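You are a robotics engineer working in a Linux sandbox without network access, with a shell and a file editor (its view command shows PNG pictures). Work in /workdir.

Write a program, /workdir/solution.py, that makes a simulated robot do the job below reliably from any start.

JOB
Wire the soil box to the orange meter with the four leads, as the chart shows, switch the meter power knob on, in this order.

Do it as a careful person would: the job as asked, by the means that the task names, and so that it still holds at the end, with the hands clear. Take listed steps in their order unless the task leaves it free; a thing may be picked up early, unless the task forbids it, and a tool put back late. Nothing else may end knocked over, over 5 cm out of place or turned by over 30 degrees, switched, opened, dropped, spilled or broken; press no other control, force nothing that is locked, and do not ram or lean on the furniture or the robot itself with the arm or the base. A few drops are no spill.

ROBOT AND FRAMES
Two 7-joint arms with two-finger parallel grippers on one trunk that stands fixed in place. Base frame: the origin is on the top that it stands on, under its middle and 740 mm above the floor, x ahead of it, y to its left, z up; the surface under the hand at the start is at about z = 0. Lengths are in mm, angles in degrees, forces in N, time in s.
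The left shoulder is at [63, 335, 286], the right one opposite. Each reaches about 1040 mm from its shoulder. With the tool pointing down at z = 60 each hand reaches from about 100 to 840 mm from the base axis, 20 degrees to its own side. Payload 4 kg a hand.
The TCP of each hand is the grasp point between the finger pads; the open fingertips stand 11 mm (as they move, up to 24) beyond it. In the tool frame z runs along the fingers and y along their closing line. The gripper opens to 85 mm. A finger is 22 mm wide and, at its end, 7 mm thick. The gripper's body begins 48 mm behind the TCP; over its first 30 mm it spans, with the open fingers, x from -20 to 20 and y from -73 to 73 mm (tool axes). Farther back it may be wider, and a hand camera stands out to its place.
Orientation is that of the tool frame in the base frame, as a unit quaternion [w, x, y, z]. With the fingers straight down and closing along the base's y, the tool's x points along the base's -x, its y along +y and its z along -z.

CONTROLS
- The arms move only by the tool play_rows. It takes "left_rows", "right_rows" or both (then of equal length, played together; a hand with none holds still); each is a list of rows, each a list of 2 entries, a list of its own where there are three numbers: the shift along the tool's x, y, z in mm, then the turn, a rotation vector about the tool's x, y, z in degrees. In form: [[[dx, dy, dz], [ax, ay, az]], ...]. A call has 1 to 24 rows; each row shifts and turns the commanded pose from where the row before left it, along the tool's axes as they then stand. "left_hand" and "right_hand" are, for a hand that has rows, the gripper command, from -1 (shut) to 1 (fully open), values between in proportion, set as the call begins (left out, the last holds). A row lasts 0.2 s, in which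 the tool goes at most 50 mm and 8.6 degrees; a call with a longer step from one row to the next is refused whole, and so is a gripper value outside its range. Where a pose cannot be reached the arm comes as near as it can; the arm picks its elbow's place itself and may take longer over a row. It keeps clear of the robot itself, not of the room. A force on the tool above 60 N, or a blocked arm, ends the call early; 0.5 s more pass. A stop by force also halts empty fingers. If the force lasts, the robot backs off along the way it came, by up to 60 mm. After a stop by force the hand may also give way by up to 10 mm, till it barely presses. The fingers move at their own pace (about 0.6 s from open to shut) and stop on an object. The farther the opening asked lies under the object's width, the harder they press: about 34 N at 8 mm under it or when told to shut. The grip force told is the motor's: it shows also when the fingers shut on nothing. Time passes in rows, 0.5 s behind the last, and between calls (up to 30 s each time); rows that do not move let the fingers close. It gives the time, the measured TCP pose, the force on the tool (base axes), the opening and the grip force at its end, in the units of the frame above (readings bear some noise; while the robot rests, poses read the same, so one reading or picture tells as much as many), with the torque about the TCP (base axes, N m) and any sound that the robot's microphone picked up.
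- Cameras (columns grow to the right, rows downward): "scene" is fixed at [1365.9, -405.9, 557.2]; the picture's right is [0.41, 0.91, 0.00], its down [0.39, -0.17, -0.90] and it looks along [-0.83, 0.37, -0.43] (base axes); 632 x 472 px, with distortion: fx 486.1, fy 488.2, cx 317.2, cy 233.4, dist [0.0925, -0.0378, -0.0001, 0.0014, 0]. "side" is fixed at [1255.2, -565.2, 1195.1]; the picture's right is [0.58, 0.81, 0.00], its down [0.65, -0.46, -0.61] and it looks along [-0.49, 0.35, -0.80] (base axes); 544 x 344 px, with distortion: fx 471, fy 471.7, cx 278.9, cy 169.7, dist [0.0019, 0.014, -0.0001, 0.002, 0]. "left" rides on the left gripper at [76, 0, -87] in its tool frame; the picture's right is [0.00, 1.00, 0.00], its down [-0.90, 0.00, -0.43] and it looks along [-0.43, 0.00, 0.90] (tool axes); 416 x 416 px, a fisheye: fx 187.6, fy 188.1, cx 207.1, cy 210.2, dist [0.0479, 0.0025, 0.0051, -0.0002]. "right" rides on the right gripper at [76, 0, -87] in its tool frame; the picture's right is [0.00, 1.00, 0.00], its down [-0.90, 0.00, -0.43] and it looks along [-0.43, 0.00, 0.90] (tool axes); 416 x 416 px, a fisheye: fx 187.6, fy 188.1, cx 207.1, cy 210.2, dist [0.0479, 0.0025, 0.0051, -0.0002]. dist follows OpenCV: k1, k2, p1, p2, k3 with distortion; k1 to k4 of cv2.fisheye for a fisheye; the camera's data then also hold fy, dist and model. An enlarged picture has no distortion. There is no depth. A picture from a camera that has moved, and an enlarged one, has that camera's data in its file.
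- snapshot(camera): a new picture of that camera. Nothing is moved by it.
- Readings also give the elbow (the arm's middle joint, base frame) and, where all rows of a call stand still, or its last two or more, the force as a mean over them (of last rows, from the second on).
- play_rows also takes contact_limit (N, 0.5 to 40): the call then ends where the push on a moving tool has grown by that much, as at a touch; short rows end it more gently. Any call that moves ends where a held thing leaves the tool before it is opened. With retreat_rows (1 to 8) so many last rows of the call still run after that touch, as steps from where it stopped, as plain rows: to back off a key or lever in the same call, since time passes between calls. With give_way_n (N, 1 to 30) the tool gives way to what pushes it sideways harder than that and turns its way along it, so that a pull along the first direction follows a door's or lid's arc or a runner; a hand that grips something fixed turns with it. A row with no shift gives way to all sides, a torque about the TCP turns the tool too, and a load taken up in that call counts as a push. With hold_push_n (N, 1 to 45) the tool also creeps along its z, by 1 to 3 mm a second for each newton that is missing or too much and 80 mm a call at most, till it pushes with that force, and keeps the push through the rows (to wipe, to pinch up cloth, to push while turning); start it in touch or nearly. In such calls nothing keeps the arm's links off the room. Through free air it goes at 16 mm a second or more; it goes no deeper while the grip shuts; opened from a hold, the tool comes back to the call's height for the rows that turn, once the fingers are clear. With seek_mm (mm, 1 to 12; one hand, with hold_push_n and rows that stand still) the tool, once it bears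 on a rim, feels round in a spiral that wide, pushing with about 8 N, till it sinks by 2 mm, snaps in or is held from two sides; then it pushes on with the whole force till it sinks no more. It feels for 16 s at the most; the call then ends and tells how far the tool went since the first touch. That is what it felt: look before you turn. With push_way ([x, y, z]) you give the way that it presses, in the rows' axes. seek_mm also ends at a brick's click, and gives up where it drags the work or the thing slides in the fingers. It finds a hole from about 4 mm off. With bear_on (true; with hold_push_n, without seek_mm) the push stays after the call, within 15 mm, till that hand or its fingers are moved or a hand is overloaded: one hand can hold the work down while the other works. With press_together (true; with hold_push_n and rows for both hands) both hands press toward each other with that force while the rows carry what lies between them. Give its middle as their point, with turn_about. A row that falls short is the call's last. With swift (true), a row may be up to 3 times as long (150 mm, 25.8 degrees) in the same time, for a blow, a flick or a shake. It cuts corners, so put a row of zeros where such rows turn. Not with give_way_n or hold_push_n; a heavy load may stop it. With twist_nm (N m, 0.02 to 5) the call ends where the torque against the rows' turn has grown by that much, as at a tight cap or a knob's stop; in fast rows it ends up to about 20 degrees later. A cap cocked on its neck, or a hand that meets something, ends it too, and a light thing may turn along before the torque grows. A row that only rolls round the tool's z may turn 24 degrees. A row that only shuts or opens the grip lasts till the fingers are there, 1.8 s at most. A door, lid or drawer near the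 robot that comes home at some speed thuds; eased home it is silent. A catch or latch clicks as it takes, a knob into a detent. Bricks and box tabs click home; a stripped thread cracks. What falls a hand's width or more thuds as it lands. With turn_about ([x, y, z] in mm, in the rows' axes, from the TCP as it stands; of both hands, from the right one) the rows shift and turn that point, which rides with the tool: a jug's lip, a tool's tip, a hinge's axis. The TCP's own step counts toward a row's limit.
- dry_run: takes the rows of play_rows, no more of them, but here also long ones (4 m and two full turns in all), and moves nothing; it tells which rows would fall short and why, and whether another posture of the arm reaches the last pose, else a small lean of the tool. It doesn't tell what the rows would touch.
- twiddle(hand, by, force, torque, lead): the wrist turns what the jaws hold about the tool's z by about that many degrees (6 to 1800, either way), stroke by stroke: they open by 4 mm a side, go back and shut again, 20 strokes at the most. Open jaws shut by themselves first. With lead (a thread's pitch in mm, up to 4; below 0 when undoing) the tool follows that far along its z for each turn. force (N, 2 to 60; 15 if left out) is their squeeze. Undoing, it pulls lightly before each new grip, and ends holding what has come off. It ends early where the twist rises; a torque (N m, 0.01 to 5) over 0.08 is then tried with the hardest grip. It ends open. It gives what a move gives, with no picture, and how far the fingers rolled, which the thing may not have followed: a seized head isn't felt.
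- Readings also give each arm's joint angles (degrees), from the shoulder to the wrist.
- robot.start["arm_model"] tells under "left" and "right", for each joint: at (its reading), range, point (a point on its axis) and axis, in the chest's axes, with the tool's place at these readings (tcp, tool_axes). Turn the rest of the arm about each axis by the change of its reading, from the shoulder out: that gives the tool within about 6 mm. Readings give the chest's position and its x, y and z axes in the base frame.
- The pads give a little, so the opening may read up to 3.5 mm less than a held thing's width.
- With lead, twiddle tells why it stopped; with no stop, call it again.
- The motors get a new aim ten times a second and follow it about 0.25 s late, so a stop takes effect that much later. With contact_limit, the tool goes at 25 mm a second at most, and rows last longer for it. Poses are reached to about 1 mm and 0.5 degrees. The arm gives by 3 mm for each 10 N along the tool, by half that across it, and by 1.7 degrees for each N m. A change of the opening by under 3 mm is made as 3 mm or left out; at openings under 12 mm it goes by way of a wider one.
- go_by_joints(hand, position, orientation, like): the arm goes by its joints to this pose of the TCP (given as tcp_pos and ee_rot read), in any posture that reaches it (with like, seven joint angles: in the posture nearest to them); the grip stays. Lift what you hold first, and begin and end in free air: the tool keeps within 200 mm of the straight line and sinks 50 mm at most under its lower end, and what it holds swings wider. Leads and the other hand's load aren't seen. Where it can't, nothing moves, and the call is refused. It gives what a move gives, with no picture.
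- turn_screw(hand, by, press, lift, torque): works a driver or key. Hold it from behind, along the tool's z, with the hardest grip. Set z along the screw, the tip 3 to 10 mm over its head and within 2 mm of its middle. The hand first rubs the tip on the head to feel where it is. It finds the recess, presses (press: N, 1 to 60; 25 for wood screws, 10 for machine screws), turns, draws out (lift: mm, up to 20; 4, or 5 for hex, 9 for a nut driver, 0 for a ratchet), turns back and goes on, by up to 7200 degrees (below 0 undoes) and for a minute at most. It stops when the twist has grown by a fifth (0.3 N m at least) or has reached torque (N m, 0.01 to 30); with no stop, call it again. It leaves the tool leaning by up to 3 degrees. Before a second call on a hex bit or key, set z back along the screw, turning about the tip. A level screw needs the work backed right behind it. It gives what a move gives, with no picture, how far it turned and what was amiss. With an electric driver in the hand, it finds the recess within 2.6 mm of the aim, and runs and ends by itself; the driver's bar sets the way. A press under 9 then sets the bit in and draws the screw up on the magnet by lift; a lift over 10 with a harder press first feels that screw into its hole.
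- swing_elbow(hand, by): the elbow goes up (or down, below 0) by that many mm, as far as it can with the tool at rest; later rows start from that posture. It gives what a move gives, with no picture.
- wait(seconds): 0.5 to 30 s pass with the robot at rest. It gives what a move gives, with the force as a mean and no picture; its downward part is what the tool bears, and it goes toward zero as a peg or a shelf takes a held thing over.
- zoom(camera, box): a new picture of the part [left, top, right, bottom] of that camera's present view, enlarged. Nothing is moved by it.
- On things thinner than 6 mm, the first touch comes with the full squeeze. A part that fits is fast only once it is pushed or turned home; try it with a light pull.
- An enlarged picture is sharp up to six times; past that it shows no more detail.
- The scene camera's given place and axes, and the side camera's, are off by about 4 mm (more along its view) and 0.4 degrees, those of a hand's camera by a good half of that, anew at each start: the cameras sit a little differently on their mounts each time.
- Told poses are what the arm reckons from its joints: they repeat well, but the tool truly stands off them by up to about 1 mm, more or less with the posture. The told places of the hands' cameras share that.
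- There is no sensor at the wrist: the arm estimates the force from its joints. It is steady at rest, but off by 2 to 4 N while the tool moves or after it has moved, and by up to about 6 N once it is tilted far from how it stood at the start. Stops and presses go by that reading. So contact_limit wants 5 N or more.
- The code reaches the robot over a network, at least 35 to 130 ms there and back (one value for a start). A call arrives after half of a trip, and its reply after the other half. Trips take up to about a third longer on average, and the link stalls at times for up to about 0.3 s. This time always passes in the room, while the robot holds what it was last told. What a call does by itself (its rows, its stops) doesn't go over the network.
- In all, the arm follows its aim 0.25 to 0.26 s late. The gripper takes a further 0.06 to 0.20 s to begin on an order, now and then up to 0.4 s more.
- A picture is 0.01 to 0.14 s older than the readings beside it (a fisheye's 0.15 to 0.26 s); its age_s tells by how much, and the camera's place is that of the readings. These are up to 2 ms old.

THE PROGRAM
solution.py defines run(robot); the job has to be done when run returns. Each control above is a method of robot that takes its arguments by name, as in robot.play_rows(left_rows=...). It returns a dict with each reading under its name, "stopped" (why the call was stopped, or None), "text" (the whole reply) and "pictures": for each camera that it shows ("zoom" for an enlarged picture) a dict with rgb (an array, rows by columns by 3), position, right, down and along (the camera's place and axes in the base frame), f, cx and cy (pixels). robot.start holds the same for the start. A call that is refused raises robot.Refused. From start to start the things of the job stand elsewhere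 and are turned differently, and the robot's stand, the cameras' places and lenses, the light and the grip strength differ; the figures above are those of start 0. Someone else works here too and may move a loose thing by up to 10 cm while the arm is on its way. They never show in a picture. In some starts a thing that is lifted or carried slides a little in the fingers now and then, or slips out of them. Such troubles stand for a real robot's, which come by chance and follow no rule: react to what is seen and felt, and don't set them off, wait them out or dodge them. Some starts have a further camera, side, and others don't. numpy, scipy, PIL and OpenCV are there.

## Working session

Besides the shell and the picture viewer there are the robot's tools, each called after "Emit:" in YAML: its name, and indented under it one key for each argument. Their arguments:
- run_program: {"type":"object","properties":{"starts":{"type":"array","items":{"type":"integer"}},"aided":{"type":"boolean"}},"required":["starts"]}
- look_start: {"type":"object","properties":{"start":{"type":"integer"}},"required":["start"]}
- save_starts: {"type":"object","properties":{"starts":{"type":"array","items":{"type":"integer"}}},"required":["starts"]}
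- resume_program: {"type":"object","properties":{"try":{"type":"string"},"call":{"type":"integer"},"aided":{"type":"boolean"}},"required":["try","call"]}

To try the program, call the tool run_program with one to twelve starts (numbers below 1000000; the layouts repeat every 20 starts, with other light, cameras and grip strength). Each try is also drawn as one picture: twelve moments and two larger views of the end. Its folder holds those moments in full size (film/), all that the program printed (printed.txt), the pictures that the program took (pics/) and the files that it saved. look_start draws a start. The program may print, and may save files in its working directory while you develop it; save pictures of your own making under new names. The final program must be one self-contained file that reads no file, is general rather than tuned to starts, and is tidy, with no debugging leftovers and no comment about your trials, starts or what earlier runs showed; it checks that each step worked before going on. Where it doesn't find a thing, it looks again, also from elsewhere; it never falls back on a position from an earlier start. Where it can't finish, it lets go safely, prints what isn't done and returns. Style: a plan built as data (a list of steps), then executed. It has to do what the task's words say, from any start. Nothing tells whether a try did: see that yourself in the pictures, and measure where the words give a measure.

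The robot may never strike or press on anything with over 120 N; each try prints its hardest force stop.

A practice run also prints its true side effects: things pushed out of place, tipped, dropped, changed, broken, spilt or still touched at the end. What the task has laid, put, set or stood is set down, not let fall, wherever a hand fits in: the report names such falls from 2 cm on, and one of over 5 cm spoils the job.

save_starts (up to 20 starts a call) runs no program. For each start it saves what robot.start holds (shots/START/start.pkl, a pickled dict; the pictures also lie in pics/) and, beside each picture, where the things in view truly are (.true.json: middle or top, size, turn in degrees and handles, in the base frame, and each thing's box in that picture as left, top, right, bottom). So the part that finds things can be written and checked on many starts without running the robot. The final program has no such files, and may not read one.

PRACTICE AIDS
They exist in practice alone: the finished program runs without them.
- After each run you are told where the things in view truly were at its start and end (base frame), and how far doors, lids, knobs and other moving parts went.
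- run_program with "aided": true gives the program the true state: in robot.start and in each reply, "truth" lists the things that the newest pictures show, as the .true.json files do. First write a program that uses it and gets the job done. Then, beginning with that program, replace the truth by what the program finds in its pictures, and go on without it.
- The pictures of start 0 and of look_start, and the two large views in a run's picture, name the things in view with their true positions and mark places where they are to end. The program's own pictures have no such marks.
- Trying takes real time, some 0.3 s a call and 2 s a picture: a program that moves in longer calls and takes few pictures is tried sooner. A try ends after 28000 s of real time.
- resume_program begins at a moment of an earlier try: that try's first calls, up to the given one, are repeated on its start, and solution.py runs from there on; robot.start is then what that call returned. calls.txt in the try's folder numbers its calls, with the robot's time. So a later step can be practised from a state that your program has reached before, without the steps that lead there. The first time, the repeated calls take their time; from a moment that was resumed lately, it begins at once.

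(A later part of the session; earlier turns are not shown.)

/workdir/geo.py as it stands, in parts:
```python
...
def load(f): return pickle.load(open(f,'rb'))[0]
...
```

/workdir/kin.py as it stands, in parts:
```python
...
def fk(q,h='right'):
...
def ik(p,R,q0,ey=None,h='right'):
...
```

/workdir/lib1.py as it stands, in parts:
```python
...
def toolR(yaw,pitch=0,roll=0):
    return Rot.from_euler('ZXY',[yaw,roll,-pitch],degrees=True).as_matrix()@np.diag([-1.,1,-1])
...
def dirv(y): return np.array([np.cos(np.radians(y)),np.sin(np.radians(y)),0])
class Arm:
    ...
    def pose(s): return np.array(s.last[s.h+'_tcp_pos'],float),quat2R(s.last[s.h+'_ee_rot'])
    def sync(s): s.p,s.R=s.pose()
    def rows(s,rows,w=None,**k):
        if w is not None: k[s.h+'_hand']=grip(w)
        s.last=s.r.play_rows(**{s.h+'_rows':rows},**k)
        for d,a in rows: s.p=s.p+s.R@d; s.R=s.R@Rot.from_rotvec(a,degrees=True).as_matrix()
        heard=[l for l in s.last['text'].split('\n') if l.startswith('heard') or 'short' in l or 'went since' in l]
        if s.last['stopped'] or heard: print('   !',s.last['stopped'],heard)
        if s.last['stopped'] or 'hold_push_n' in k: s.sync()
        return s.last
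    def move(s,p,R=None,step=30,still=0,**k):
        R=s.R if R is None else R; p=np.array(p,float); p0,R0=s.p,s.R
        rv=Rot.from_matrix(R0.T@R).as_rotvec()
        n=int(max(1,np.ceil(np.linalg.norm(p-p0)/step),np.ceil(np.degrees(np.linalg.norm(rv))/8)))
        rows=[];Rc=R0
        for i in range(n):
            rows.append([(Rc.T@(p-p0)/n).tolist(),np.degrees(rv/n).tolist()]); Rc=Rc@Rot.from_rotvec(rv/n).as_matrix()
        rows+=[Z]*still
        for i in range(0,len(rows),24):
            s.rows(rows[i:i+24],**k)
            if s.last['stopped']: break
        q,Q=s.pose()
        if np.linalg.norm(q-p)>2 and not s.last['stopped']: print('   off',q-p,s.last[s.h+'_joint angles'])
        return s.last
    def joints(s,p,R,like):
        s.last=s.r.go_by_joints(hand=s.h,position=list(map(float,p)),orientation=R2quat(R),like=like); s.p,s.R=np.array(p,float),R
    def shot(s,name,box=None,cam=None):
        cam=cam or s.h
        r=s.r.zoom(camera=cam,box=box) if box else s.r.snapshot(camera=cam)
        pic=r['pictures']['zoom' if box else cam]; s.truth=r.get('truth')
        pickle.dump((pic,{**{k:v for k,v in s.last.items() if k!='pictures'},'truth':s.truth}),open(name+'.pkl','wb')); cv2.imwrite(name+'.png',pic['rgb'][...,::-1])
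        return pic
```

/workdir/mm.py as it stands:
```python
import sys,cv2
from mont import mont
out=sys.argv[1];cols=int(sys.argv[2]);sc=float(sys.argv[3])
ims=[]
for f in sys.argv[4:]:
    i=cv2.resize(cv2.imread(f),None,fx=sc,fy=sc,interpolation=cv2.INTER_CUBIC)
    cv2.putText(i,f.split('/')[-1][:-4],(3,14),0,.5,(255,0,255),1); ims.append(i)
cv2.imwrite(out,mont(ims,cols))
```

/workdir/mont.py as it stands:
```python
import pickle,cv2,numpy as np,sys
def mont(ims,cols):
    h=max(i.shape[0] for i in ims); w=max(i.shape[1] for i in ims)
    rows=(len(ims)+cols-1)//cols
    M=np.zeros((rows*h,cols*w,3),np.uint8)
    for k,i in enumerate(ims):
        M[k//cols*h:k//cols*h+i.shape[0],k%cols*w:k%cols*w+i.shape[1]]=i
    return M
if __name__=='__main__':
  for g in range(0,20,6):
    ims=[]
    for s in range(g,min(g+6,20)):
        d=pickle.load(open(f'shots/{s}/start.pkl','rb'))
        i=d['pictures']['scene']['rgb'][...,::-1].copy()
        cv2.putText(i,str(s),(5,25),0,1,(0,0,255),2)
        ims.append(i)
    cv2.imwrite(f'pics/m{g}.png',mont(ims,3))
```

View /workdir/pics/a.png

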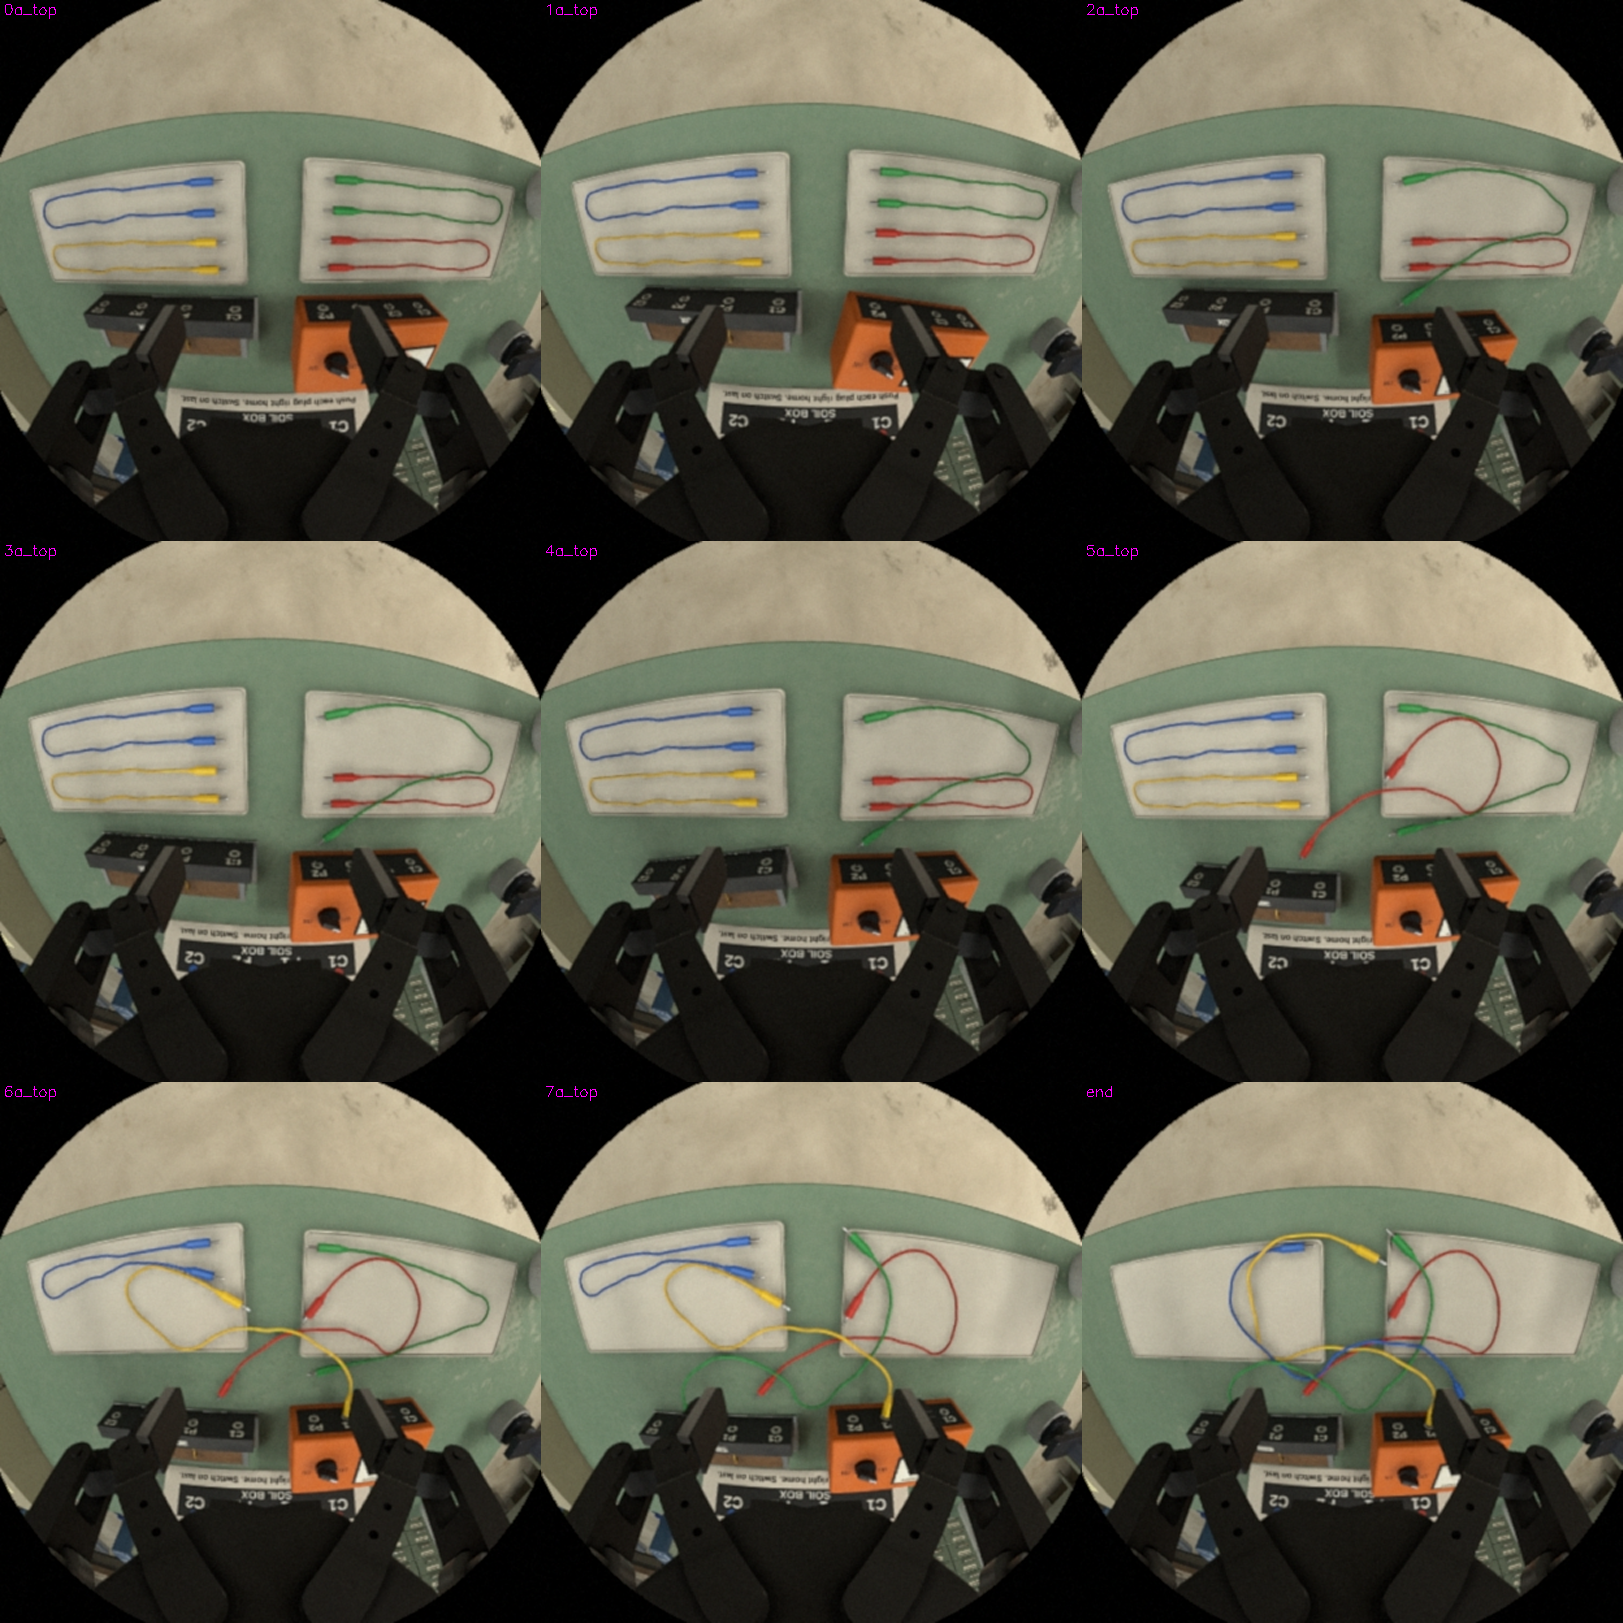

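```bash
cd /workdir; R=runs/006_start1; grep -c snap $R/printed.txt; sed 's/stopped in row [0-9]* (right hand)://; s/the commanded pose now lies on the row.s line, as far along as the tool got/LINE/; s/the commanded pose is now the measured one/MEAS/' $R/printed.txt | grep -v "^   off" | sed -n '62,82p' | cut -c1-160
cat > k2.py <<'E'
from kin import *
from lib1 import toolR
import pickle
np.set_printoptions(precision=0,suppress=True)
T=pickle.load(open('runs/006_start1/0a_top.pkl','rb'))[1]['truth']
print([t for t in T if t['name']=='soil box'])
def chartdist(P):
    # distance to leaning board (x 280..820)
    a=np.array([85,0.]);b=np.array([215,265.]); q=P[:,1:]-a; t=np.clip(q@(b-a)/((b-a)@(b-a)),0,1)
    d=np.linalg.norm(q-t[:,None]*(b-a),axis=1); return np.hypot(d,np.maximum(0,np.maximum(280-P[:,0],P[:,0]-820))).min()
for x,y,pitch,roll in [(335,11,-10,0),(485,11,-10,0),(605,-38,-15,-5),(675,-38,-15,-15),(745,-38,-18,-28),(815,-38,-20,-40),(815,-38,-25,-45),(815,-38,-20,-50)]:
    R=toolR(90,pitch,roll); p=np.array([x,y,35])-24*R[:,2]
    q,e,el=ik(p,R,[30,40,0,80,0,60,45],0,'left'); P=fk(q,'left')[2]
    seg=lambda a,b:np.linspace(a,b,30)
    print(x,R[:,2].round(2)*100,q,round(e,1),'wrist',P[5],'el',el,'clear',[round(chartdist(s)) for s in (seg(P[1],P[3]),seg(P[3],P[5]),seg(P[5],p-60*R[:,2]))])
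for x,roll in [(675,0),(745,-5),(745,-10),(815,-15),(815,-22),(850,-30)]:
    R=toolR(90,8,roll); p=np.array([x,-150,40])-20*R[:,2]
    print(x,roll,ik(p,R,[30,50,40,60,-40,60,-70],25)[:2])
E
python3 k2.py; python3 mm.py pics/a.png 4 1 $R/[456]d_front.png $R/5f_home.png $R/[456]e_touch.png $R/6f_home.png
```

```text
0
   !  the force on the tool changed by as much as was asked; LINE []
   touch [ -0.5 -27.   -0.3]
   !  it sank and bears again, or is held from two sides; MEAS ['the right tool went since the first touch: [-7.0, 5.5, -4.9]']
   F 8 [ -7.7 -21.4  -5.1] [-1.14, -7.74, -1.02]
   F 12 [ -7.9 -18.8  -4.9] [-0.49, -6.66, -0.33]
   F 16 [ -7.8 -17.8  -4.8] [-1.13, -13.55, 2.47]
   F 20 [ -7.7 -16.2  -5.1] [-1.37, -17.62, 3.92]
   F 25 [-6.9 -8.8 -5.8] [0.03, -17.33, 1.18]
   F 30 [-6.5  1.1 -6.5] [0.18, -17.03, -0.43]
6 green b [477.0, -131.0, 6.0] -73.0 90 {'resistivity meter': ([413.0, -7.0, 44.0], 3.0), 'soil box': ([713.0, -36.0, 35.0], 10.0)} 250.2
  width 12.2 [ -0.7 -10.1  23.3] [-2.1, -2.8, 6.2]
   [754.8 -71.3  40. ] [([502.0, -309.0, 10.0], -124.0, 89), ([749.0, -96.0, 39.0], 10.0, 91)] [22.3, 63.4, 21.1, 49.4, -31.3, 61.5, -79.8]
   touch [ 1.2 -7.   0.9]
   !  it sank and bears again, or is held from two sides; MEAS ['the right tool went since the first touch: [0.2, 3.9, 1.4]']
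   F 8 [ 2.2 -2.2  2.5] [0.91, -8.44, -0.1]
   F 12 [ 2.4 -1.9  2.1] [-1.35, -6.8, 2.24]
   F 16 [ 2.3 -1.2  1.8] [-0.67, -12.66, 3.29]
   F 20 [ 2.3 -0.5  1.5] [-1.74, -17.21, 4.37]
   F 25 [2.2 6.7 0.8] [0.8, -18.22, 1.78]
   F 30 [ 0.8 20.5  2.6] [2.28, -18.64, 1.39]
7 blue m [641.0, -269.0, 10.0] 74.0 90 {'resistivity meter': ([413.0, -7.0, 44.0], 3.0), 'soil box': ([713.0, -36.0, 35.0], 10.0)} 283.4
[{'name': 'soil box', 'centre': [710.0, -85.0, 35.0], 'size': [270.0, 85.0, 70.0], 'yaw': 0.0, 'tilt': 0, 'foot_top_z': [0.0, 70.0]}]
335 [ -0. -17. -98.] [ 44.  33.   1. 118. -21.  23.  66.] 0.0 wrist [335.  69. 363.] el [227. 174. 639.] clear [221, 176, 105]
485 [ -0. -17. -98.] [ 32.  43.   1.  95. -15.  38.  70.] 0.0 wrist [485.  69. 363.] el [305. 183. 595.] clear [197, 176, 105]
605 [  8. -26. -96.] [ 29.  53.   1.  73. -17.  44.  74.] 0.0 wrist [577.  49. 356.] el [355. 172. 541.] clear [167, 189, 142]
675 [ 25. -26. -93.] [ 28.  55.   1.  70. -13.  35.  73.] 0.0 wrist [592.  49. 346.] el [366. 171. 527.] clear [160, 183, 141]
745 [ 45. -31. -84.] [ 27.  57.   1.  72. -17.  19.  83.] 0.0 wrist [596.  65. 315.] el [378. 175. 513.] clear [152, 155, 134]
815 [ 60. -34. -72.] [ 25.  62.   1.  69. -41.   7. 111.] 0.0 wrist [614.  76. 275.] el [399. 177. 482.] clear [135, 129, 127]
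815 [ 64. -42. -64.] [ 23.  63.   1.  75.  52. -11.  21.] 0.0 wrist [601. 103. 249.] el [405. 187. 480.] clear [135, 93, 93]
815 [ 72. -34. -60.] [ 27.  63.   1.  78.   0. -13.  73.] 0.0 wrist [575.  76. 236.] el [396. 167. 479.] clear [133, 112, 112]
675 0 (array([ 25.,  59.,  30.,  62., -37.,  66., -82.]), np.float64(5.920271153314616e-06))
745 -5 (array([ 21.,  65.,  29.,  48., -36.,  68., -86.]), np.float64(1.3509708322561956e-05))
745 -10 (array([ 24.,  61.,  30.,  58., -38.,  58., -81.]), np.float64(6.6442926467402685e-06))
815 -15 (array([ 20.,  68.,  29.,  43., -37.,  60., -85.]), np.float64(1.4325038863370322e-05))
815 -22 (array([ 24.,  63.,  29.,  57., -42.,  45., -77.]), np.float64(6.4621185522639735e-06))
850 -30 (array([ 24.,  64.,  29.,  60., -47.,  35., -71.]), np.float64(8.89489543195337e-06))
```

View /workdir/pics/a.png

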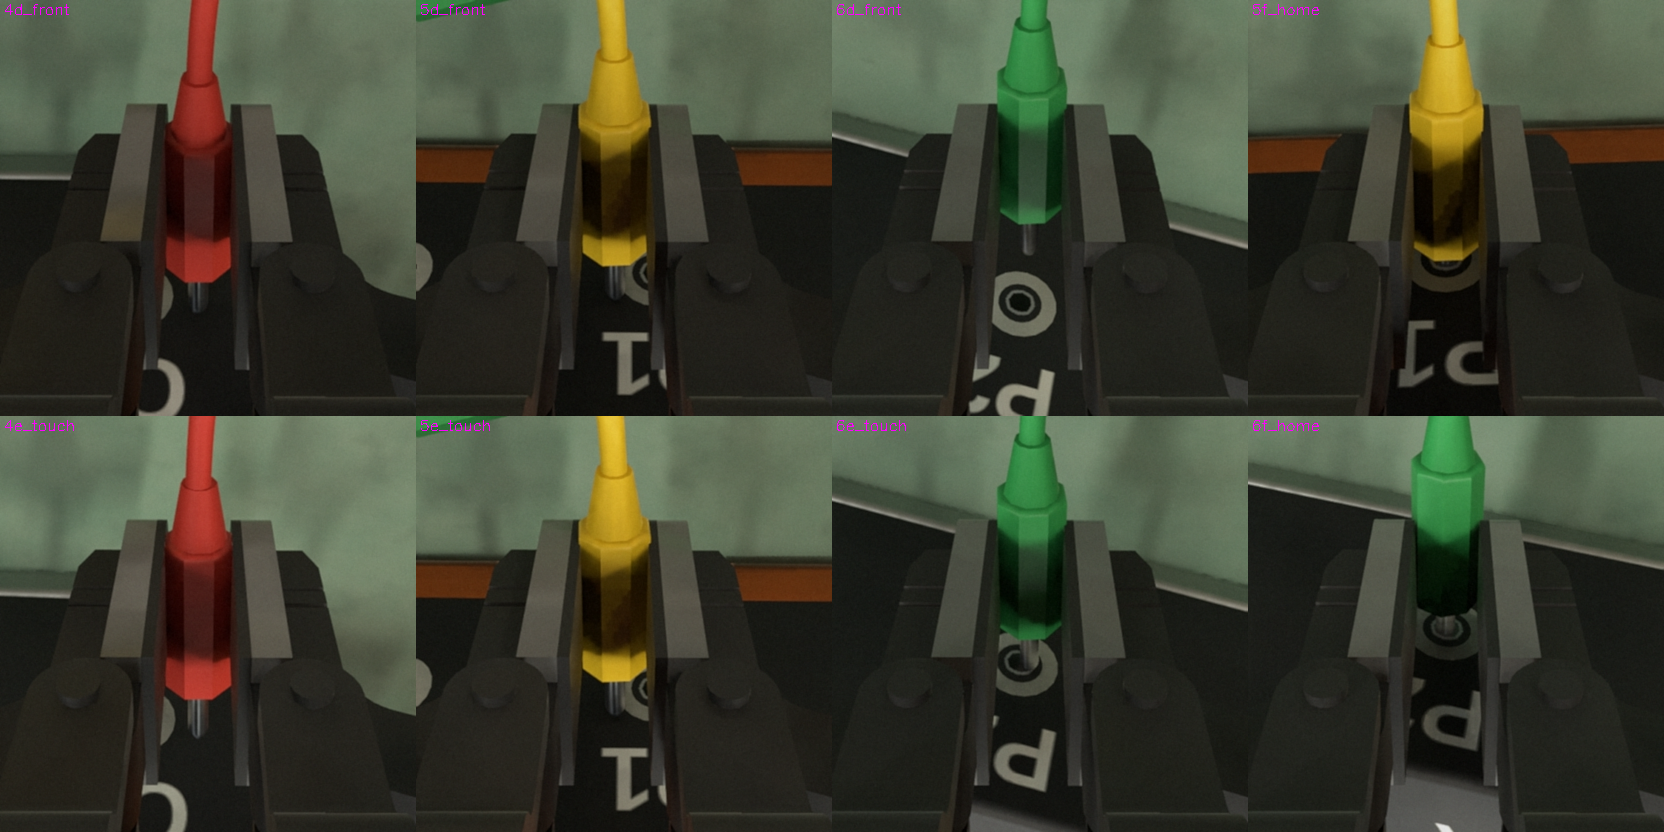

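```bash
cd /workdir; python3 - <<'E'
s=open('lib1.py').read()
s=s.replace("    def joints(","""    def goto(s,p,R=None,tol=1.2,**k):
        R=s.R if R is None else R
        s.move(p,R,**k)
        for i in range(3):
            q,Q=s.pose(); e=np.linalg.norm(q-p); a=np.degrees(Rot.from_matrix(R.T@Q).magnitude())
            if s.last['stopped'] or (e<tol and a<0.8): break
            s.sync(); s.move(p,R); print('      fix',q-p,round(a,1),'->',s.pose()[0]-p)
    def joints(""")
s=s.replace("        if np.linalg.norm(q-p)>2 and not s.last['stopped']: print('   off',q-p,s.last[s.h+'_joint angles'])\n","")
s=s.replace("print('   !',s.last['stopped'],heard)","print('   !',(s.last['stopped'] or '')[16:90],heard)")
open('lib1.py','w').write(s)
E
cat lib1.py > solution.py; cat >> solution.py <<'E'
def run(robot):
    b=Arm(robot,'right'); l=Arm(robot,'left')
    b.joints([470,-240,200],toolR(60),[50,28,57,110,-42,50,-90])
    l.goto([420,20,200],toolR(90,-10),w=0)
    M=dict(red=-75,blue=-25,yellow=25,green=75); B=dict(red=-105,yellow=-35,green=35,blue=105)
    inst={'resistivity meter':([410,-65,44],0),'soil box':([710,-85,35],0)}
    def note():
        for t in b.truth:
            if t['name'] in inst: inst[t['name']]=(t['centre'],t['yaw'])
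    plan=[('red','m'),('blue','b'),('yellow','b')]
    for k,(col,w) in enumerate(plan):
        b.goto([560,-240,230],toolR(90),w=85,still=1,tol=3)
        b.shot(f'{k}a_top'); note(); T=list(b.truth)
        b.shot(f'{k}a_scene',cam='scene'); note(); T+=b.truth
        P=[t for t in T if t['name']==col+' plug' and t['centre'][2]<30]
        t=max(P,key=lambda t:t['centre'][1]); print(k,col,w,t['centre'],t['yaw'],t['tilt'],inst,b.last['clock'])
        yaw=(t['yaw']+90+90)%360-90; c=np.array(t['centre'],float); c[2]-=.5
        gap=-130-c[1]; need=(57 if c[0]<560 else 48)+2-gap; roll=np.clip(np.degrees(need/(82 if c[0]<560 else 65)),0,15)*(1 if yaw<90 else -1)
        R=toolR(yaw,8,roll); g=c-3*dirv(yaw); print('roll',roll,R[:,2])
        b.goto(g-R[:,2]*90,R,w=22,still=1); b.shot(f'{k}b_hover',[130,130,290,290])
        b.goto(g-R[:,2]*36,R,tol=.6)
        b.move(g-R[:,2]*15,R,step=3,contact_limit=6); print('  touch',b.R.T@(c-b.pose()[0]))
        b.move(b.p+[0,0,.8])
        b.rows([Z],w=0); p,R=b.pose(); off=R.T@(c-p); off[1]=0; print('  width',b.last['right_width'],off,b.last['right_ft_force'])
        b.shot(f'{k}c_grip',[160,200,256,296])
        b.move(b.p-R[:,2]*50,step=20)
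        cc,iy=inst['resistivity meter' if w=='m' else 'soil box']
        n=dirv(iy+90); D=65 if w=='m' else 42.5; S=np.array([cc[0],cc[1],40.])+dirv(iy)*(M if w=='m' else B)[col]-n*D
        R=toolR(90+iy,8,np.clip((S[0]-660)/8,0,25)*-1)
        b.move(S-n*(26+60)+[0,0,25]-R@off,R,step=25)
        b.goto(S-n*(26+8)-R@off,R,step=15,still=1,tol=.4)
        b.shot(f'{k}d_front',[160,200,256,296])
        b.shot(f'{k}d_scene',cam='scene')
        print('  ',S,[(t['centre'],t['yaw'],t['tilt']) for t in b.truth if t['name']==col+' plug'],b.last['right_joint angles'])
        L=toolR(90+iy,-14,-np.clip((S[0]-580)/7,0,36)); tip=S+n*(2*D+11)
        l.move([l.p[0],l.p[1],170]); l.goto(tip+n*15+[0,0,110]-24*L[:,2],L); l.goto(tip+n*12-24*L[:,2],L)
        l.move(tip-n*25-24*L[:,2],step=4,contact_limit=6); print('  left touch',l.pose()[0]+24*L[:,2]-tip,l.last['left_joint angles'],l.last['left_ft_force'])
        b.move(S-n*(26-9)-R@off,step=3,contact_limit=6)
        b.shot(f'{k}e_touch',[160,200,256,296]); print('   touch',b.pose()[0]+R@off-S)
        b.shot(f'{k}e_left',cam='left');b.shot(f'{k}e_scene',cam='scene')
        way=(R.T@n).tolist()
        b.rows([Z]*3,hold_push_n=10,push_way=way,seek_mm=4); print('   seek',b.pose()[0]+R@off-S,b.last['right_mean force'],b.last['clock'])
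        b.shot(f'{k}e_seek',[160,200,256,296])
        for i in range(14):
            r=robot.play_rows(left_rows=[[(l.R.T@(-2*n)).tolist(),[0,0,0]]],right_rows=[[(b.R.T@(2.5*n)).tolist(),[0,0,0]]])
            b.last=l.last=r; b.p=b.p+2.5*n; l.p=l.p-2*n
            print('    ',i,b.pose()[0]+b.pose()[1]@off-S,np.degrees(Rot.from_matrix(R.T@b.pose()[1]).as_rotvec()),r['right_ft_force'],l.pose()[0]+24*L[:,2]-tip,r['left_ft_force'],'snap' in r['text'],r['stopped'])
            if 'snap' in r['text'] or r['stopped']: break
        b.shot(f'{k}f_home',[160,200,256,296])
        d=np.clip((b.p-b.pose()[0])@n,0,40); e=np.clip((l.pose()[0]-l.p)@n,0,40); print('  back',d,e)
        r=robot.play_rows(left_rows=[[(l.R.T@(e*n/2)).tolist(),[0,0,0]]]*2,right_rows=[[(b.R.T@(-d*n/2)).tolist(),[0,0,0]]]*2)
        b.last=l.last=r; b.p=b.p-d*n; l.p=l.p+e*n; print(r['right_ft_force'],r['left_ft_force'])
        b.rows([Z],w=24)
        b.goto(b.p-R[:,2]*70,R); l.goto(l.p+n*15)
    b.goto([560,-240,230],toolR(90),w=85,still=1)
    b.shot('end')
E
```

```text
(no output)
```

Emit:
run_program:
  starts: [1]
  aided: true

```text
start 1: the program ran to its end; ended at 157 s after 130 calls; force stops 0; side effects: none; picture: runs/007_start1/film.png
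truly, at the start (base frame, mm): red lead middle [302.0, -200.0, 6.0]; red plug middle [465.0, -217.0, 10.0], turned -89.0 degrees; red plug middle [464.0, -177.0, 10.0], turned -89.0 degrees; yellow lead middle [805.0, -192.0, 6.0]; yellow plug middle [642.0, -213.0, 10.0], turned 90.0 degrees; yellow plug middle [642.0, -173.0, 10.0], turned 90.0 degrees; green lead middle [303.0, -280.0, 6.0]; green plug middle [466.0, -297.0, 10.0], turned -89.0 degrees; green plug middle [465.0, -257.0, 10.0], turned -89.0 degrees; blue lead middle [804.0, -272.0, 6.0]; blue plug middle [642.0, -293.0, 10.0], turned 90.0 degrees; blue plug middle [642.0, -253.0, 10.0], turned 90.0 degrees; meter power knob middle [470.0, -78.0, 97.0], turned to 0.0 degrees (shut 0.0, open 120.0); wiring chart middle [560.0, 200.0, 133.0], turned 0.0 degrees; resistivity meter middle [410.0, -65.0, 44.0], turned 0.0 degrees; left lead tray middle [332.0, -240.0, 4.0], turned 1.0 degrees
truly, at the end (base frame, mm): red lead middle [270.0, -227.0, 13.0]; red plug middle [439.0, -217.0, 10.0], turned -87.0 degrees; red plug middle [333.0, -141.0, 40.0], turned 0.0 degrees; yellow lead middle [781.0, -247.0, 11.0]; yellow plug middle [632.0, -211.0, 10.0], turned 69.0 degrees; yellow plug middle [675.0, -140.0, 40.0], turned 1.0 degrees; green lead middle [303.0, -280.0, 6.0]; green plug middle [466.0, -298.0, 10.0], turned -89.0 degrees; green plug middle [465.0, -258.0, 10.0], turned -89.0 degrees; blue lead middle [840.0, -279.0, 12.0]; blue plug middle [663.0, -292.0, 10.0], turned 89.0 degrees; blue plug middle [815.0, -140.0, 40.0], turned -1.0 degrees; meter power knob middle [469.0, -78.0, 97.0], turned to 0.0 degrees (shut 0.0, open 120.0); soil box middle [710.0, -85.0, 35.0], turned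 0.0 degrees; wiring chart middle [560.0, 200.0, 133.0], turned 0.0 degrees; right lead tray middle [775.0, -232.0, 4.0], turned 0.0 degrees
truly, parts that move: meter power knob turns from 0 (shut) to 120 (open) degrees: 0 at the start, 0 to 0 on the way, 0 at the end
[ 0.2 -6.1 -0.2] [-5.2, 9.2, 4.5] False None
     5 [ -0.5 -17.4  -0.7] [-1.1  2.6  0.9] [-4.9, -14.6, 1.1] [ 0.2 -6.2 -0.2] [-7.0, 12.3, 5.3] False None
     6 [ -0.5 -17.   -0.6] [-1.1  2.6  0.9] [-5.3, -15.9, 1.2] [ 0.6 -6.5 -0.4] [-8.4, 14.4, 6.0] False None
     7 [ -0.2 -13.1  -0.6] [-1.1  2.5  0.8] [-5.6, -16.4, 1.7] [ 0.6 -6.5 -0.4] [-8.8, 16.3, 6.3] True None
  back 15.0 15.5
[-0.4, -2.1, -2.8] [1.0, 0.6, 2.0]
2 yellow b [642.0, -172.0, 10.0] 90.0 90 {'resistivity meter': ([409.0, -64.0, 44.0], -1.0), 'soil box': ([710.0, -85.0, 35.0], 0.0)} 111.2
roll -7.051788247763978 [-0.1  0.1 -1. ]
   !  (right hand): the force on the tool changed by as much as was asked; the  []
  touch [-2.9  0.3 21.6]
  width 12.2 [-3.1  0.  22.8] [0.6, -0.1, -0.6]
      fix [ 1.1 -0.6 -0.4] 0.3 -> [0.3 0.3 0.8]
      fix [0.3 0.3 0.8] 0.3 -> [-1.3  0.3 -0.5]
      fix [-1.3  0.3 -0.5] 0.3 -> [ 0.2 -0.   0.6]
   [ 675.  -127.5   40. ] [([633.0, -211.0, 10.0], 70.0, 90), ([675.0, -161.0, 41.0], 0.0, 90)] [25.7, 57.6, 32.1, 65.9, -38.8, 63.7, -79.3]
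      fix [-1.1  0.2  0.7] 0.1 -> [-0.1  0.1 -0.7]
   !  (left hand): the force on the tool changed by as much as was asked; the c []
  left touch [ 0.7 -6.  -0.5] [22.6, 56.3, -11.2, 66.8, 4.7, 39.1, 61.1] [-0.6, 0.0, 0.2]
   !  (right hand): the force on the tool changed by as much as was asked; the  []
   touch [  0.1 -22.   -0.1]
   !  (right hand): it sank and bears again, or is held from two sides; the com ['the right tool went since the first touch: [0.4, 4.5, -0.9]']
   seek [  0.3 -17.6  -0.8] [-0.9, -9.24, 0.61] 144.6
     0 [  0.6 -18.   -0.8] [ 0.6  1.3 -0.3] [-3.0, -4.4, 0.5] [ 0.8 -6.  -0.4] [-1.3, 1.9, 0.8] False None
     1 [  0.5 -18.   -0.8] [ 0.5  1.4 -0.2] [-5.1, -6.9, 1.2] [ 0.8 -6.1 -0.3] [-1.7, 4.1, 1.5] False None
     2 [  0.5 -18.   -0.7] [ 0.6  1.6 -0.1] [-4.2, -8.9, 1.1] [ 0.9 -6.2 -0.3] [-3.8, 7.0, 2.6] False None
     3 [  0.5 -18.   -0.6] [ 0.5  1.8 -0.1] [-5.8, -11.1, 1.9] [ 0.9 -6.2 -0.2] [-3.8, 9.3, 3.1] False None
     4 [  0.5 -17.7  -0.6] [0.4 2.  0.1] [-6.0, -13.8, 1.8] [ 0.9 -6.3 -0.2] [-4.7, 11.3, 3.6] False None
     5 [  0.5 -17.3  -0.5] [0.4 2.2 0.1] [-6.4, -16.5, 1.6] [ 0.9 -6.4 -0.1] [-6.9, 15.4, 4.9] False None
     6 [  0.5 -16.8  -0.9] [0.3 2.4 0.2] [-7.1, -18.5, 1.9] [ 1.  -6.4 -0.1] [-7.9, 17.3, 5.4] False None
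     7 [  0.3 -12.3  -1.1] [0.3 2.4 0.2] [-6.3, -16.3, 1.1] [ 1.  -6.5 -0.1] [-8.8, 19.3, 6.2] True None
  back 13.799999999999983 15.5
[-3.5, -1.7, 0.4] [-1.4, 1.4, 0.1]
```

```bash
cd /workdir; R=$(ls -d runs/* | tail -1); cat $R/printed.txt | cut -c1-170;  python3 mm.py pics/a.png 5 .9 $R/?c_grip.png $R/?d_front.png $R/?e_seek.png $R/?f_home.png $R/1e_left.png $R/end.png;python3 mm.py pics/b.png 2 1 $R/[01]e_scene.png
```

```text
0 red m [464.0, -177.0, 10.0] -89.0 90 {'resistivity meter': ([410.0, -65.0, 44.0], 0.0), 'soil box': ([710.0, -85.0, 35.0], 0.0)} 17.8
roll 8.384748221426682 [ 0.1  0.1 -1. ]
      fix [ 0.7 -0.3 -0.4] 0.2 -> [-0.2  0.4  0.1]
   !  (right hand): the force on the tool changed by as much as was asked; the  []
  touch [-3.4 -0.2 22.4]
  width 12.2 [-3.1  0.  23.4] [1.1, -0.8, -0.8]
      fix [ 0.1 -1.2  0. ] 0.4 -> [ 0.2  0.5 -0.1]
      fix [ 0.2  0.5 -0.1] 0.3 -> [ 0.3  0.4 -0.2]
      fix [ 0.3  0.4 -0.2] 0.4 -> [-1.  -0.5  0.8]
   [ 335. -130.   40.] [([439.0, -217.0, 10.0], -87.0, 90), ([334.0, -164.0, 41.0], 0.0, 90)] [48.8, 28.7, 34.4, 134.2, -53.7, 29.4, -58.9]
      fix [-0.6  0.8  1.1] 0.2 -> [ 0.7 -0.4 -1. ]
      fix [ 0.7 -0.4 -1. ] 0.3 -> [0.1 0.4 0.1]
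   !  (left hand): the force on the tool changed by as much as was asked; the c []
  left touch [ 0.6 -0.2  0.4] [30.2, 32.8, -14.4, 121.0, -8.6, 17.6, 56.3] [0.0, 1.6, 0.0]
   touch [ -0.5 -18.9  -0.1]
   !  (right hand): it sank and bears again, or is held from two sides; the com ['the right tool went since the first touch: [-1.5, 5.2, 0.2]']
   seek [ -2.1 -12.7   0.2] [0.85, -9.35, -2.17] 51.0
     0 [ -1.8 -13.1   0.2] [0.7 1.  0.2] [-0.1, -7.9, -0.4] [0.5 0.7 0.3] [0.5, 2.7, 1.6] False None
     1 [ -1.8 -12.8   0.3] [0.5 1.2 0.3] [-1.0, -11.4, 0.5] [0.5 0.6 0.3] [1.0, 7.8, 3.0] False None
     2 [ -1.8 -11.3   0.3] [0.5 1.3 0.4] [0.3, -12.5, 0.6] [0.5 0.5 0.4] [1.2, 10.6, 3.9] True None
  back 5.5 6.699999999999999
[1.1, -2.4, -1.6] [0.6, -0.1, 0.5]
1 blue b [642.0, -253.0, 10.0] 90.0 90 {'resistivity meter': ([409.0, -64.0, 44.0], -1.0), 'soil box': ([710.0, -85.0, 35.0], 0.0)} 59.6
roll -0.0 [-0.1  0.  -1. ]
      fix [ 0.3  1.3 -0. ] 0.2 -> [-0.1 -0.8 -0.6]
      fix [-0.1 -0.8 -0.6] 0.6 -> [-0.2  0.   0.8]
      fix [-0.2  0.   0.8] 0.2 -> [-0.2  0.  -0.3]
   !  (right hand): the force on the tool changed by as much as was asked; the  []
  touch [-2.8 -0.3 19.8]
  width 11.5 [-3.1  0.  20.9] [-0.5, -0.9, -1.0]
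      fix [-0.3  0.8  1.4] 0.5 -> [ 0.5 -0.3 -0.3]
      fix [ 0.5 -0.3 -0.3] 0.5 -> [-0.5 -0.  -0.1]
      fix [-0.5 -0.  -0.1] 0.4 -> [-0.1  0.4 -0.6]
   [ 815.  -127.5   40. ] [([663.0, -292.0, 10.0], 89.0, 90), ([815.0, -161.0, 40.0], 1.0, 90)] [23.1, 64.8, 33.9, 53.6, -45.0, 51.5, -76.6]
      fix [0.9 1.4 0.2] 0.3 -> [-0.9  0.7 -0. ]
   !  (left hand): the force on the tool changed by as much as was asked; the c []
  left touch [ 1.1 -6.  -0.4] [25.8, 63.6, -2.0, 57.8, 8.8, 22.8, 61.0] [-0.7, 0.3, 1.5]
   !  (right hand): the force on the tool changed by as much as was asked; the  []
   touch [  0.  -22.3  -0.6]
   !  (right hand): it sank and bears again, or is held from two sides; the com ['the right tool went since the first touch: [-0.2, 4.7, -0.2]']
   seek [ -0.3 -17.2  -0.6] [-0.11, -7.75, -0.37] 98.6
     0 [ -0.5 -17.7  -0.8] [-0.8  1.6  0.7] [-2.1, -4.7, -0.5] [-0.2 -5.9 -0.3] [-1.5, 1.1, 2.0] False None
     1 [ -0.5 -17.6  -0.7] [-0.9  1.7  0.6] [-3.8, -6.8, 0.3] [ 0.1 -6.  -0.3] [-3.5, 4.4, 3.1] False None
     2 [ -0.6 -17.7  -0.6] [-0.9  2.   0.6] [-2.5, -8.2, -0.1] [ 0.1 -6.  -0.2] [-3.9, 6.6, 3.7] False None
     3 [ -0.5 -17.7  -0.6] [-1.   2.1  0.7] [-4.2, -10.2, 0.9] [ 0.1 -6.1 -0.2] [-4.5, 7.9, 4.2] False None
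     4 [ -0.5 -17.6  -0.5] [-1.   2.3  0.9] [-4.8, -12.7, 1.5] [ 0.2 -6.1 -0.2] [-5.2, 9.2, 4.5] False None
     5 [ -0.5 -17.4  -0.7] [-1.1  2.6  0.9] [-4.9, -14.6, 1.1] [ 0.2 -6.2 -0.2] [-7.0, 12.3, 5.3] False None
     6 [ -0.5 -17.   -0.6] [-1.1  2.6  0.9] [-5.3, -15.9, 1.2] [ 0.6 -6.5 -0.4] [-8.4, 14.4, 6.0] False None
     7 [ -0.2 -13.1  -0.6] [-1.1  2.5  0.8] [-5.6, -16.4, 1.7] [ 0.6 -6.5 -0.4] [-8.8, 16.3, 6.3] True None
  back 15.0 15.5
[-0.4, -2.1, -2.8] [1.0, 0.6, 2.0]
2 yellow b [642.0, -172.0, 10.0] 90.0 90 {'resistivity meter': ([409.0, -64.0, 44.0], -1.0), 'soil box': ([710.0, -85.0, 35.0], 0.0)} 111.2
roll -7.051788247763978 [-0.1  0.1 -1. ]
   !  (right hand): the force on the tool changed by as much as was asked; the  []
  touch [-2.9  0.3 21.6]
  width 12.2 [-3.1  0.  22.8] [0.6, -0.1, -0.6]
      fix [ 1.1 -0.6 -0.4] 0.3 -> [0.3 0.3 0.8]
      fix [0.3 0.3 0.8] 0.3 -> [-1.3  0.3 -0.5]
      fix [-1.3  0.3 -0.5] 0.3 -> [ 0.2 -0.   0.6]
   [ 675.  -127.5   40. ] [([633.0, -211.0, 10.0], 70.0, 90), ([675.0, -161.0, 41.0], 0.0, 90)] [25.7, 57.6, 32.1, 65.9, -38.8, 63.7, -79.3]
      fix [-1.1  0.2  0.7] 0.1 -> [-0.1  0.1 -0.7]
   !  (left hand): the force on the tool changed by as much as was asked; the c []
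  left touch [ 0.7 -6.  -0.5] [22.6, 56.3, -11.2, 66.8, 4.7, 39.1, 61.1] [-0.6, 0.0, 0.2]
   !  (right hand): the force on the tool changed by as much as was asked; the  []
   touch [  0.1 -22.   -0.1]
   !  (right hand): it sank and bears again, or is held from two sides; the com ['the right tool went since the first touch: [0.4, 4.5, -0.9]']
   seek [  0.3 -17.6  -0.8] [-0.9, -9.24, 0.61] 144.6
     0 [  0.6 -18.   -0.8] [ 0.6  1.3 -0.3] [-3.0, -4.4, 0.5] [ 0.8 -6.  -0.4] [-1.3, 1.9, 0.8] False None
     1 [  0.5 -18.   -0.8] [ 0.5  1.4 -0.2] [-5.1, -6.9, 1.2] [ 0.8 -6.1 -0.3] [-1.7, 4.1, 1.5] False None
     2 [  0.5 -18.   -0.7] [ 0.6  1.6 -0.1] [-4.2, -8.9, 1.1] [ 0.9 -6.2 -0.3] [-3.8, 7.0, 2.6] False None
     3 [  0.5 -18.   -0.6] [ 0.5  1.8 -0.1] [-5.8, -11.1, 1.9] [ 0.9 -6.2 -0.2] [-3.8, 9.3, 3.1] False None
     4 [  0.5 -17.7  -0.6] [0.4 2.  0.1] [-6.0, -13.8, 1.8] [ 0.9 -6.3 -0.2] [-4.7, 11.3, 3.6] False None
     5 [  0.5 -17.3  -0.5] [0.4 2.2 0.1] [-6.4, -16.5, 1.6] [ 0.9 -6.4 -0.1] [-6.9, 15.4, 4.9] False None
     6 [  0.5 -16.8  -0.9] [0.3 2.4 0.2] [-7.1, -18.5, 1.9] [ 1.  -6.4 -0.1] [-7.9, 17.3, 5.4] False None
     7 [  0.3 -12.3  -1.1] [0.3 2.4 0.2] [-6.3, -16.3, 1.1] [ 1.  -6.5 -0.1] [-8.8, 19.3, 6.2] True None
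  back 13.799999999999983 15.5
[-3.5, -1.7, 0.4] [-1.4, 1.4, 0.1]
```

View /workdir/pics/a.png

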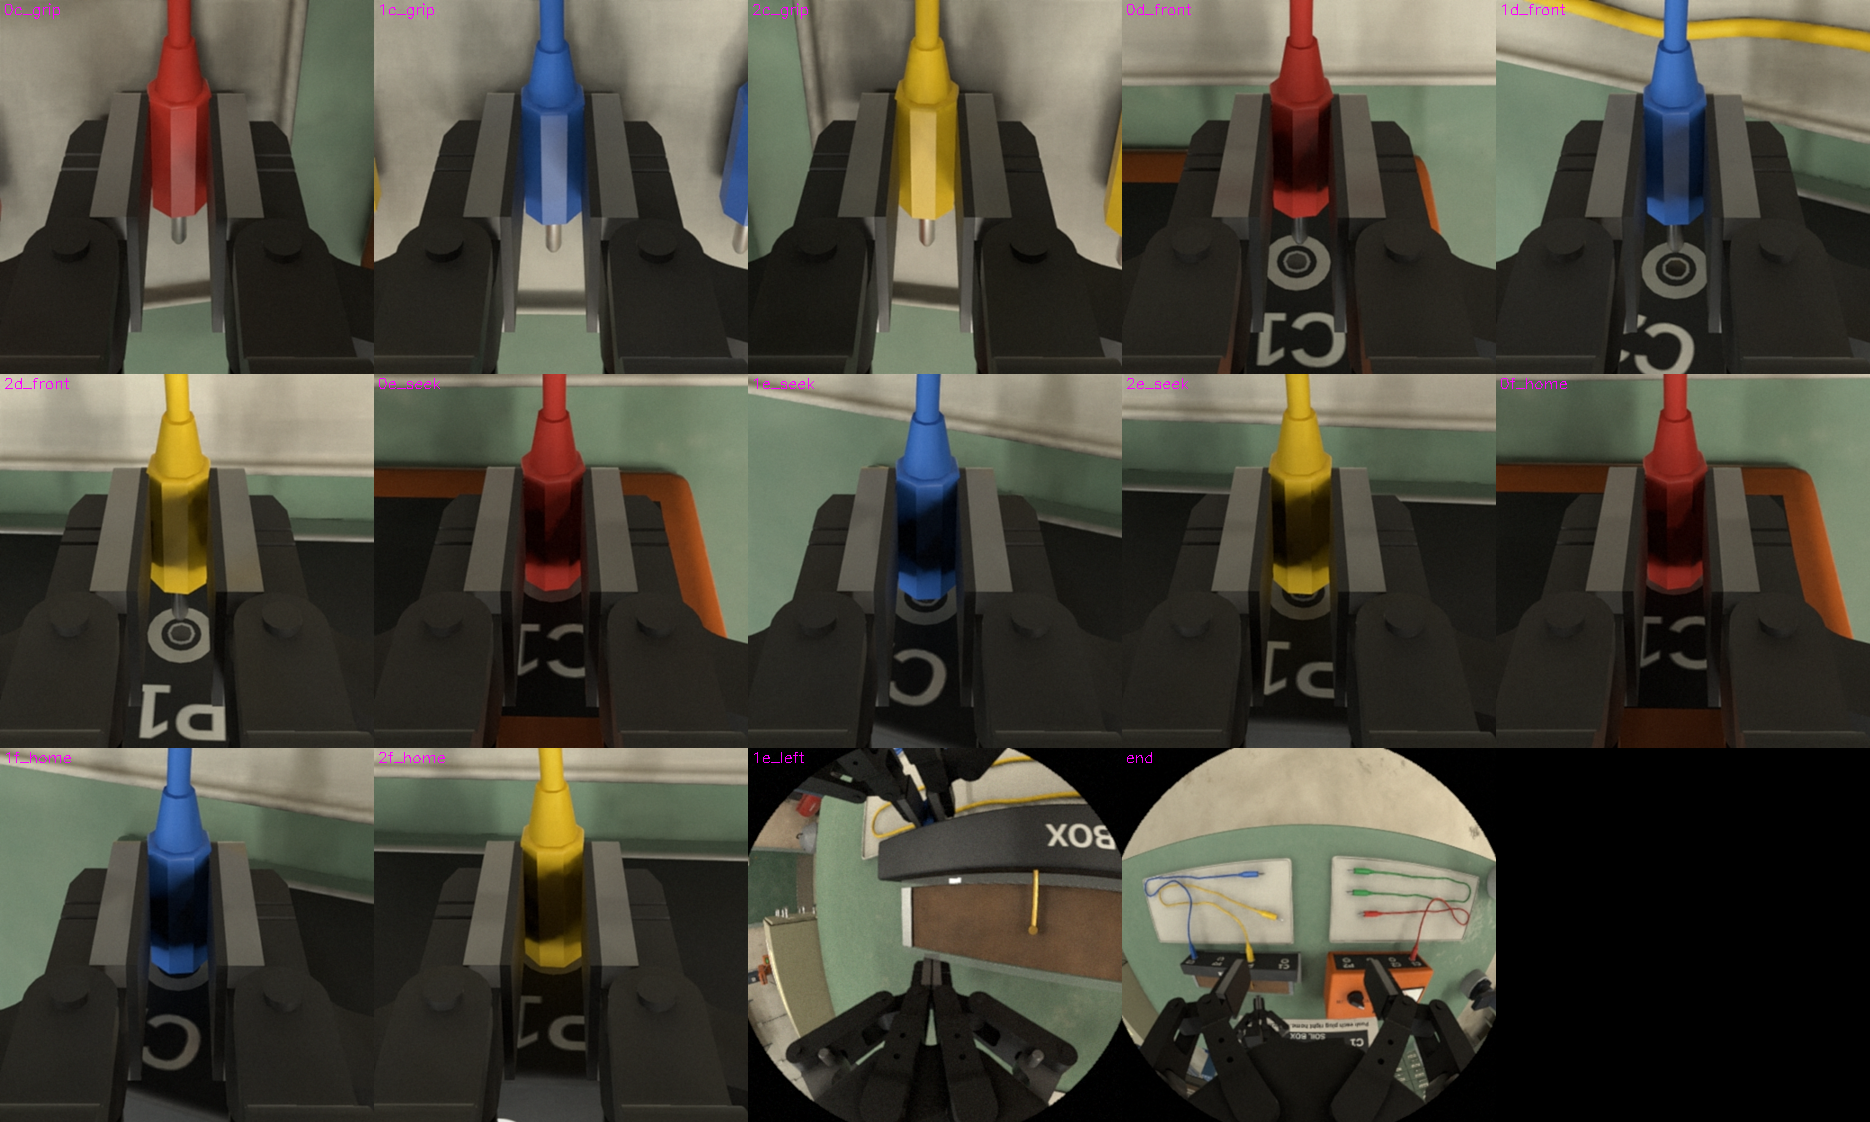

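View /workdir/pics/b.png

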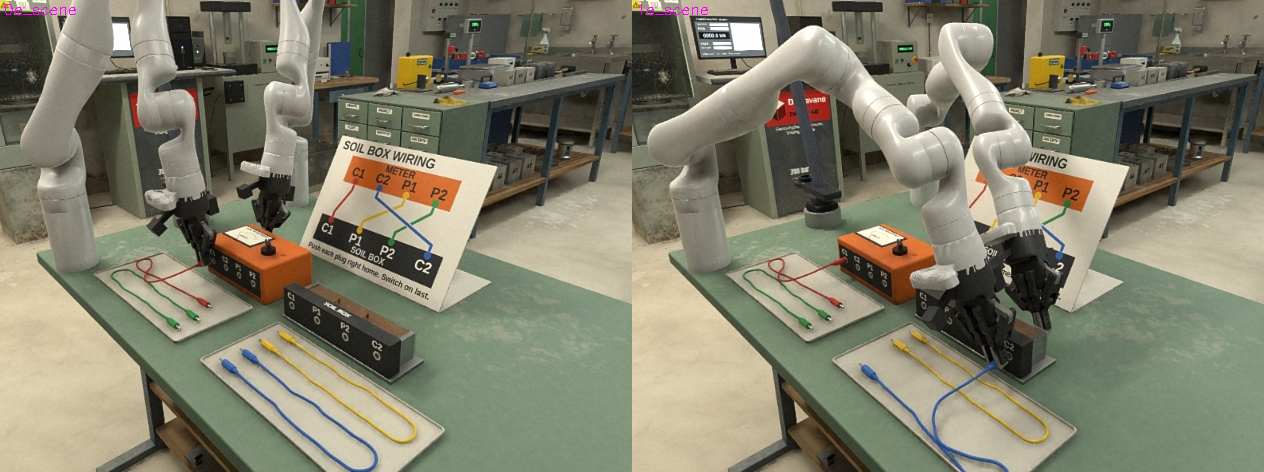

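```bash
cd /workdir; python3 - <<'E'
import pickle,cv2,numpy as np
from mont import mont
ims=[]
for s in range(20):
    d=pickle.load(open(f'shots/{s}/start.pkl','rb'))
    i=d['pictures']['right']['rgb'][60:330,90:360,::-1].copy()
    cv2.putText(i,str(s),(5,25),0,.7,(0,0,255),2); ims.append(i)
cv2.imwrite('pics/a.png',mont(ims,7))
E
R=runs/006_start1; python3 mm.py pics/b.png 4 1 $R/[4567]b_hover.png
```

```text
(no output)
```

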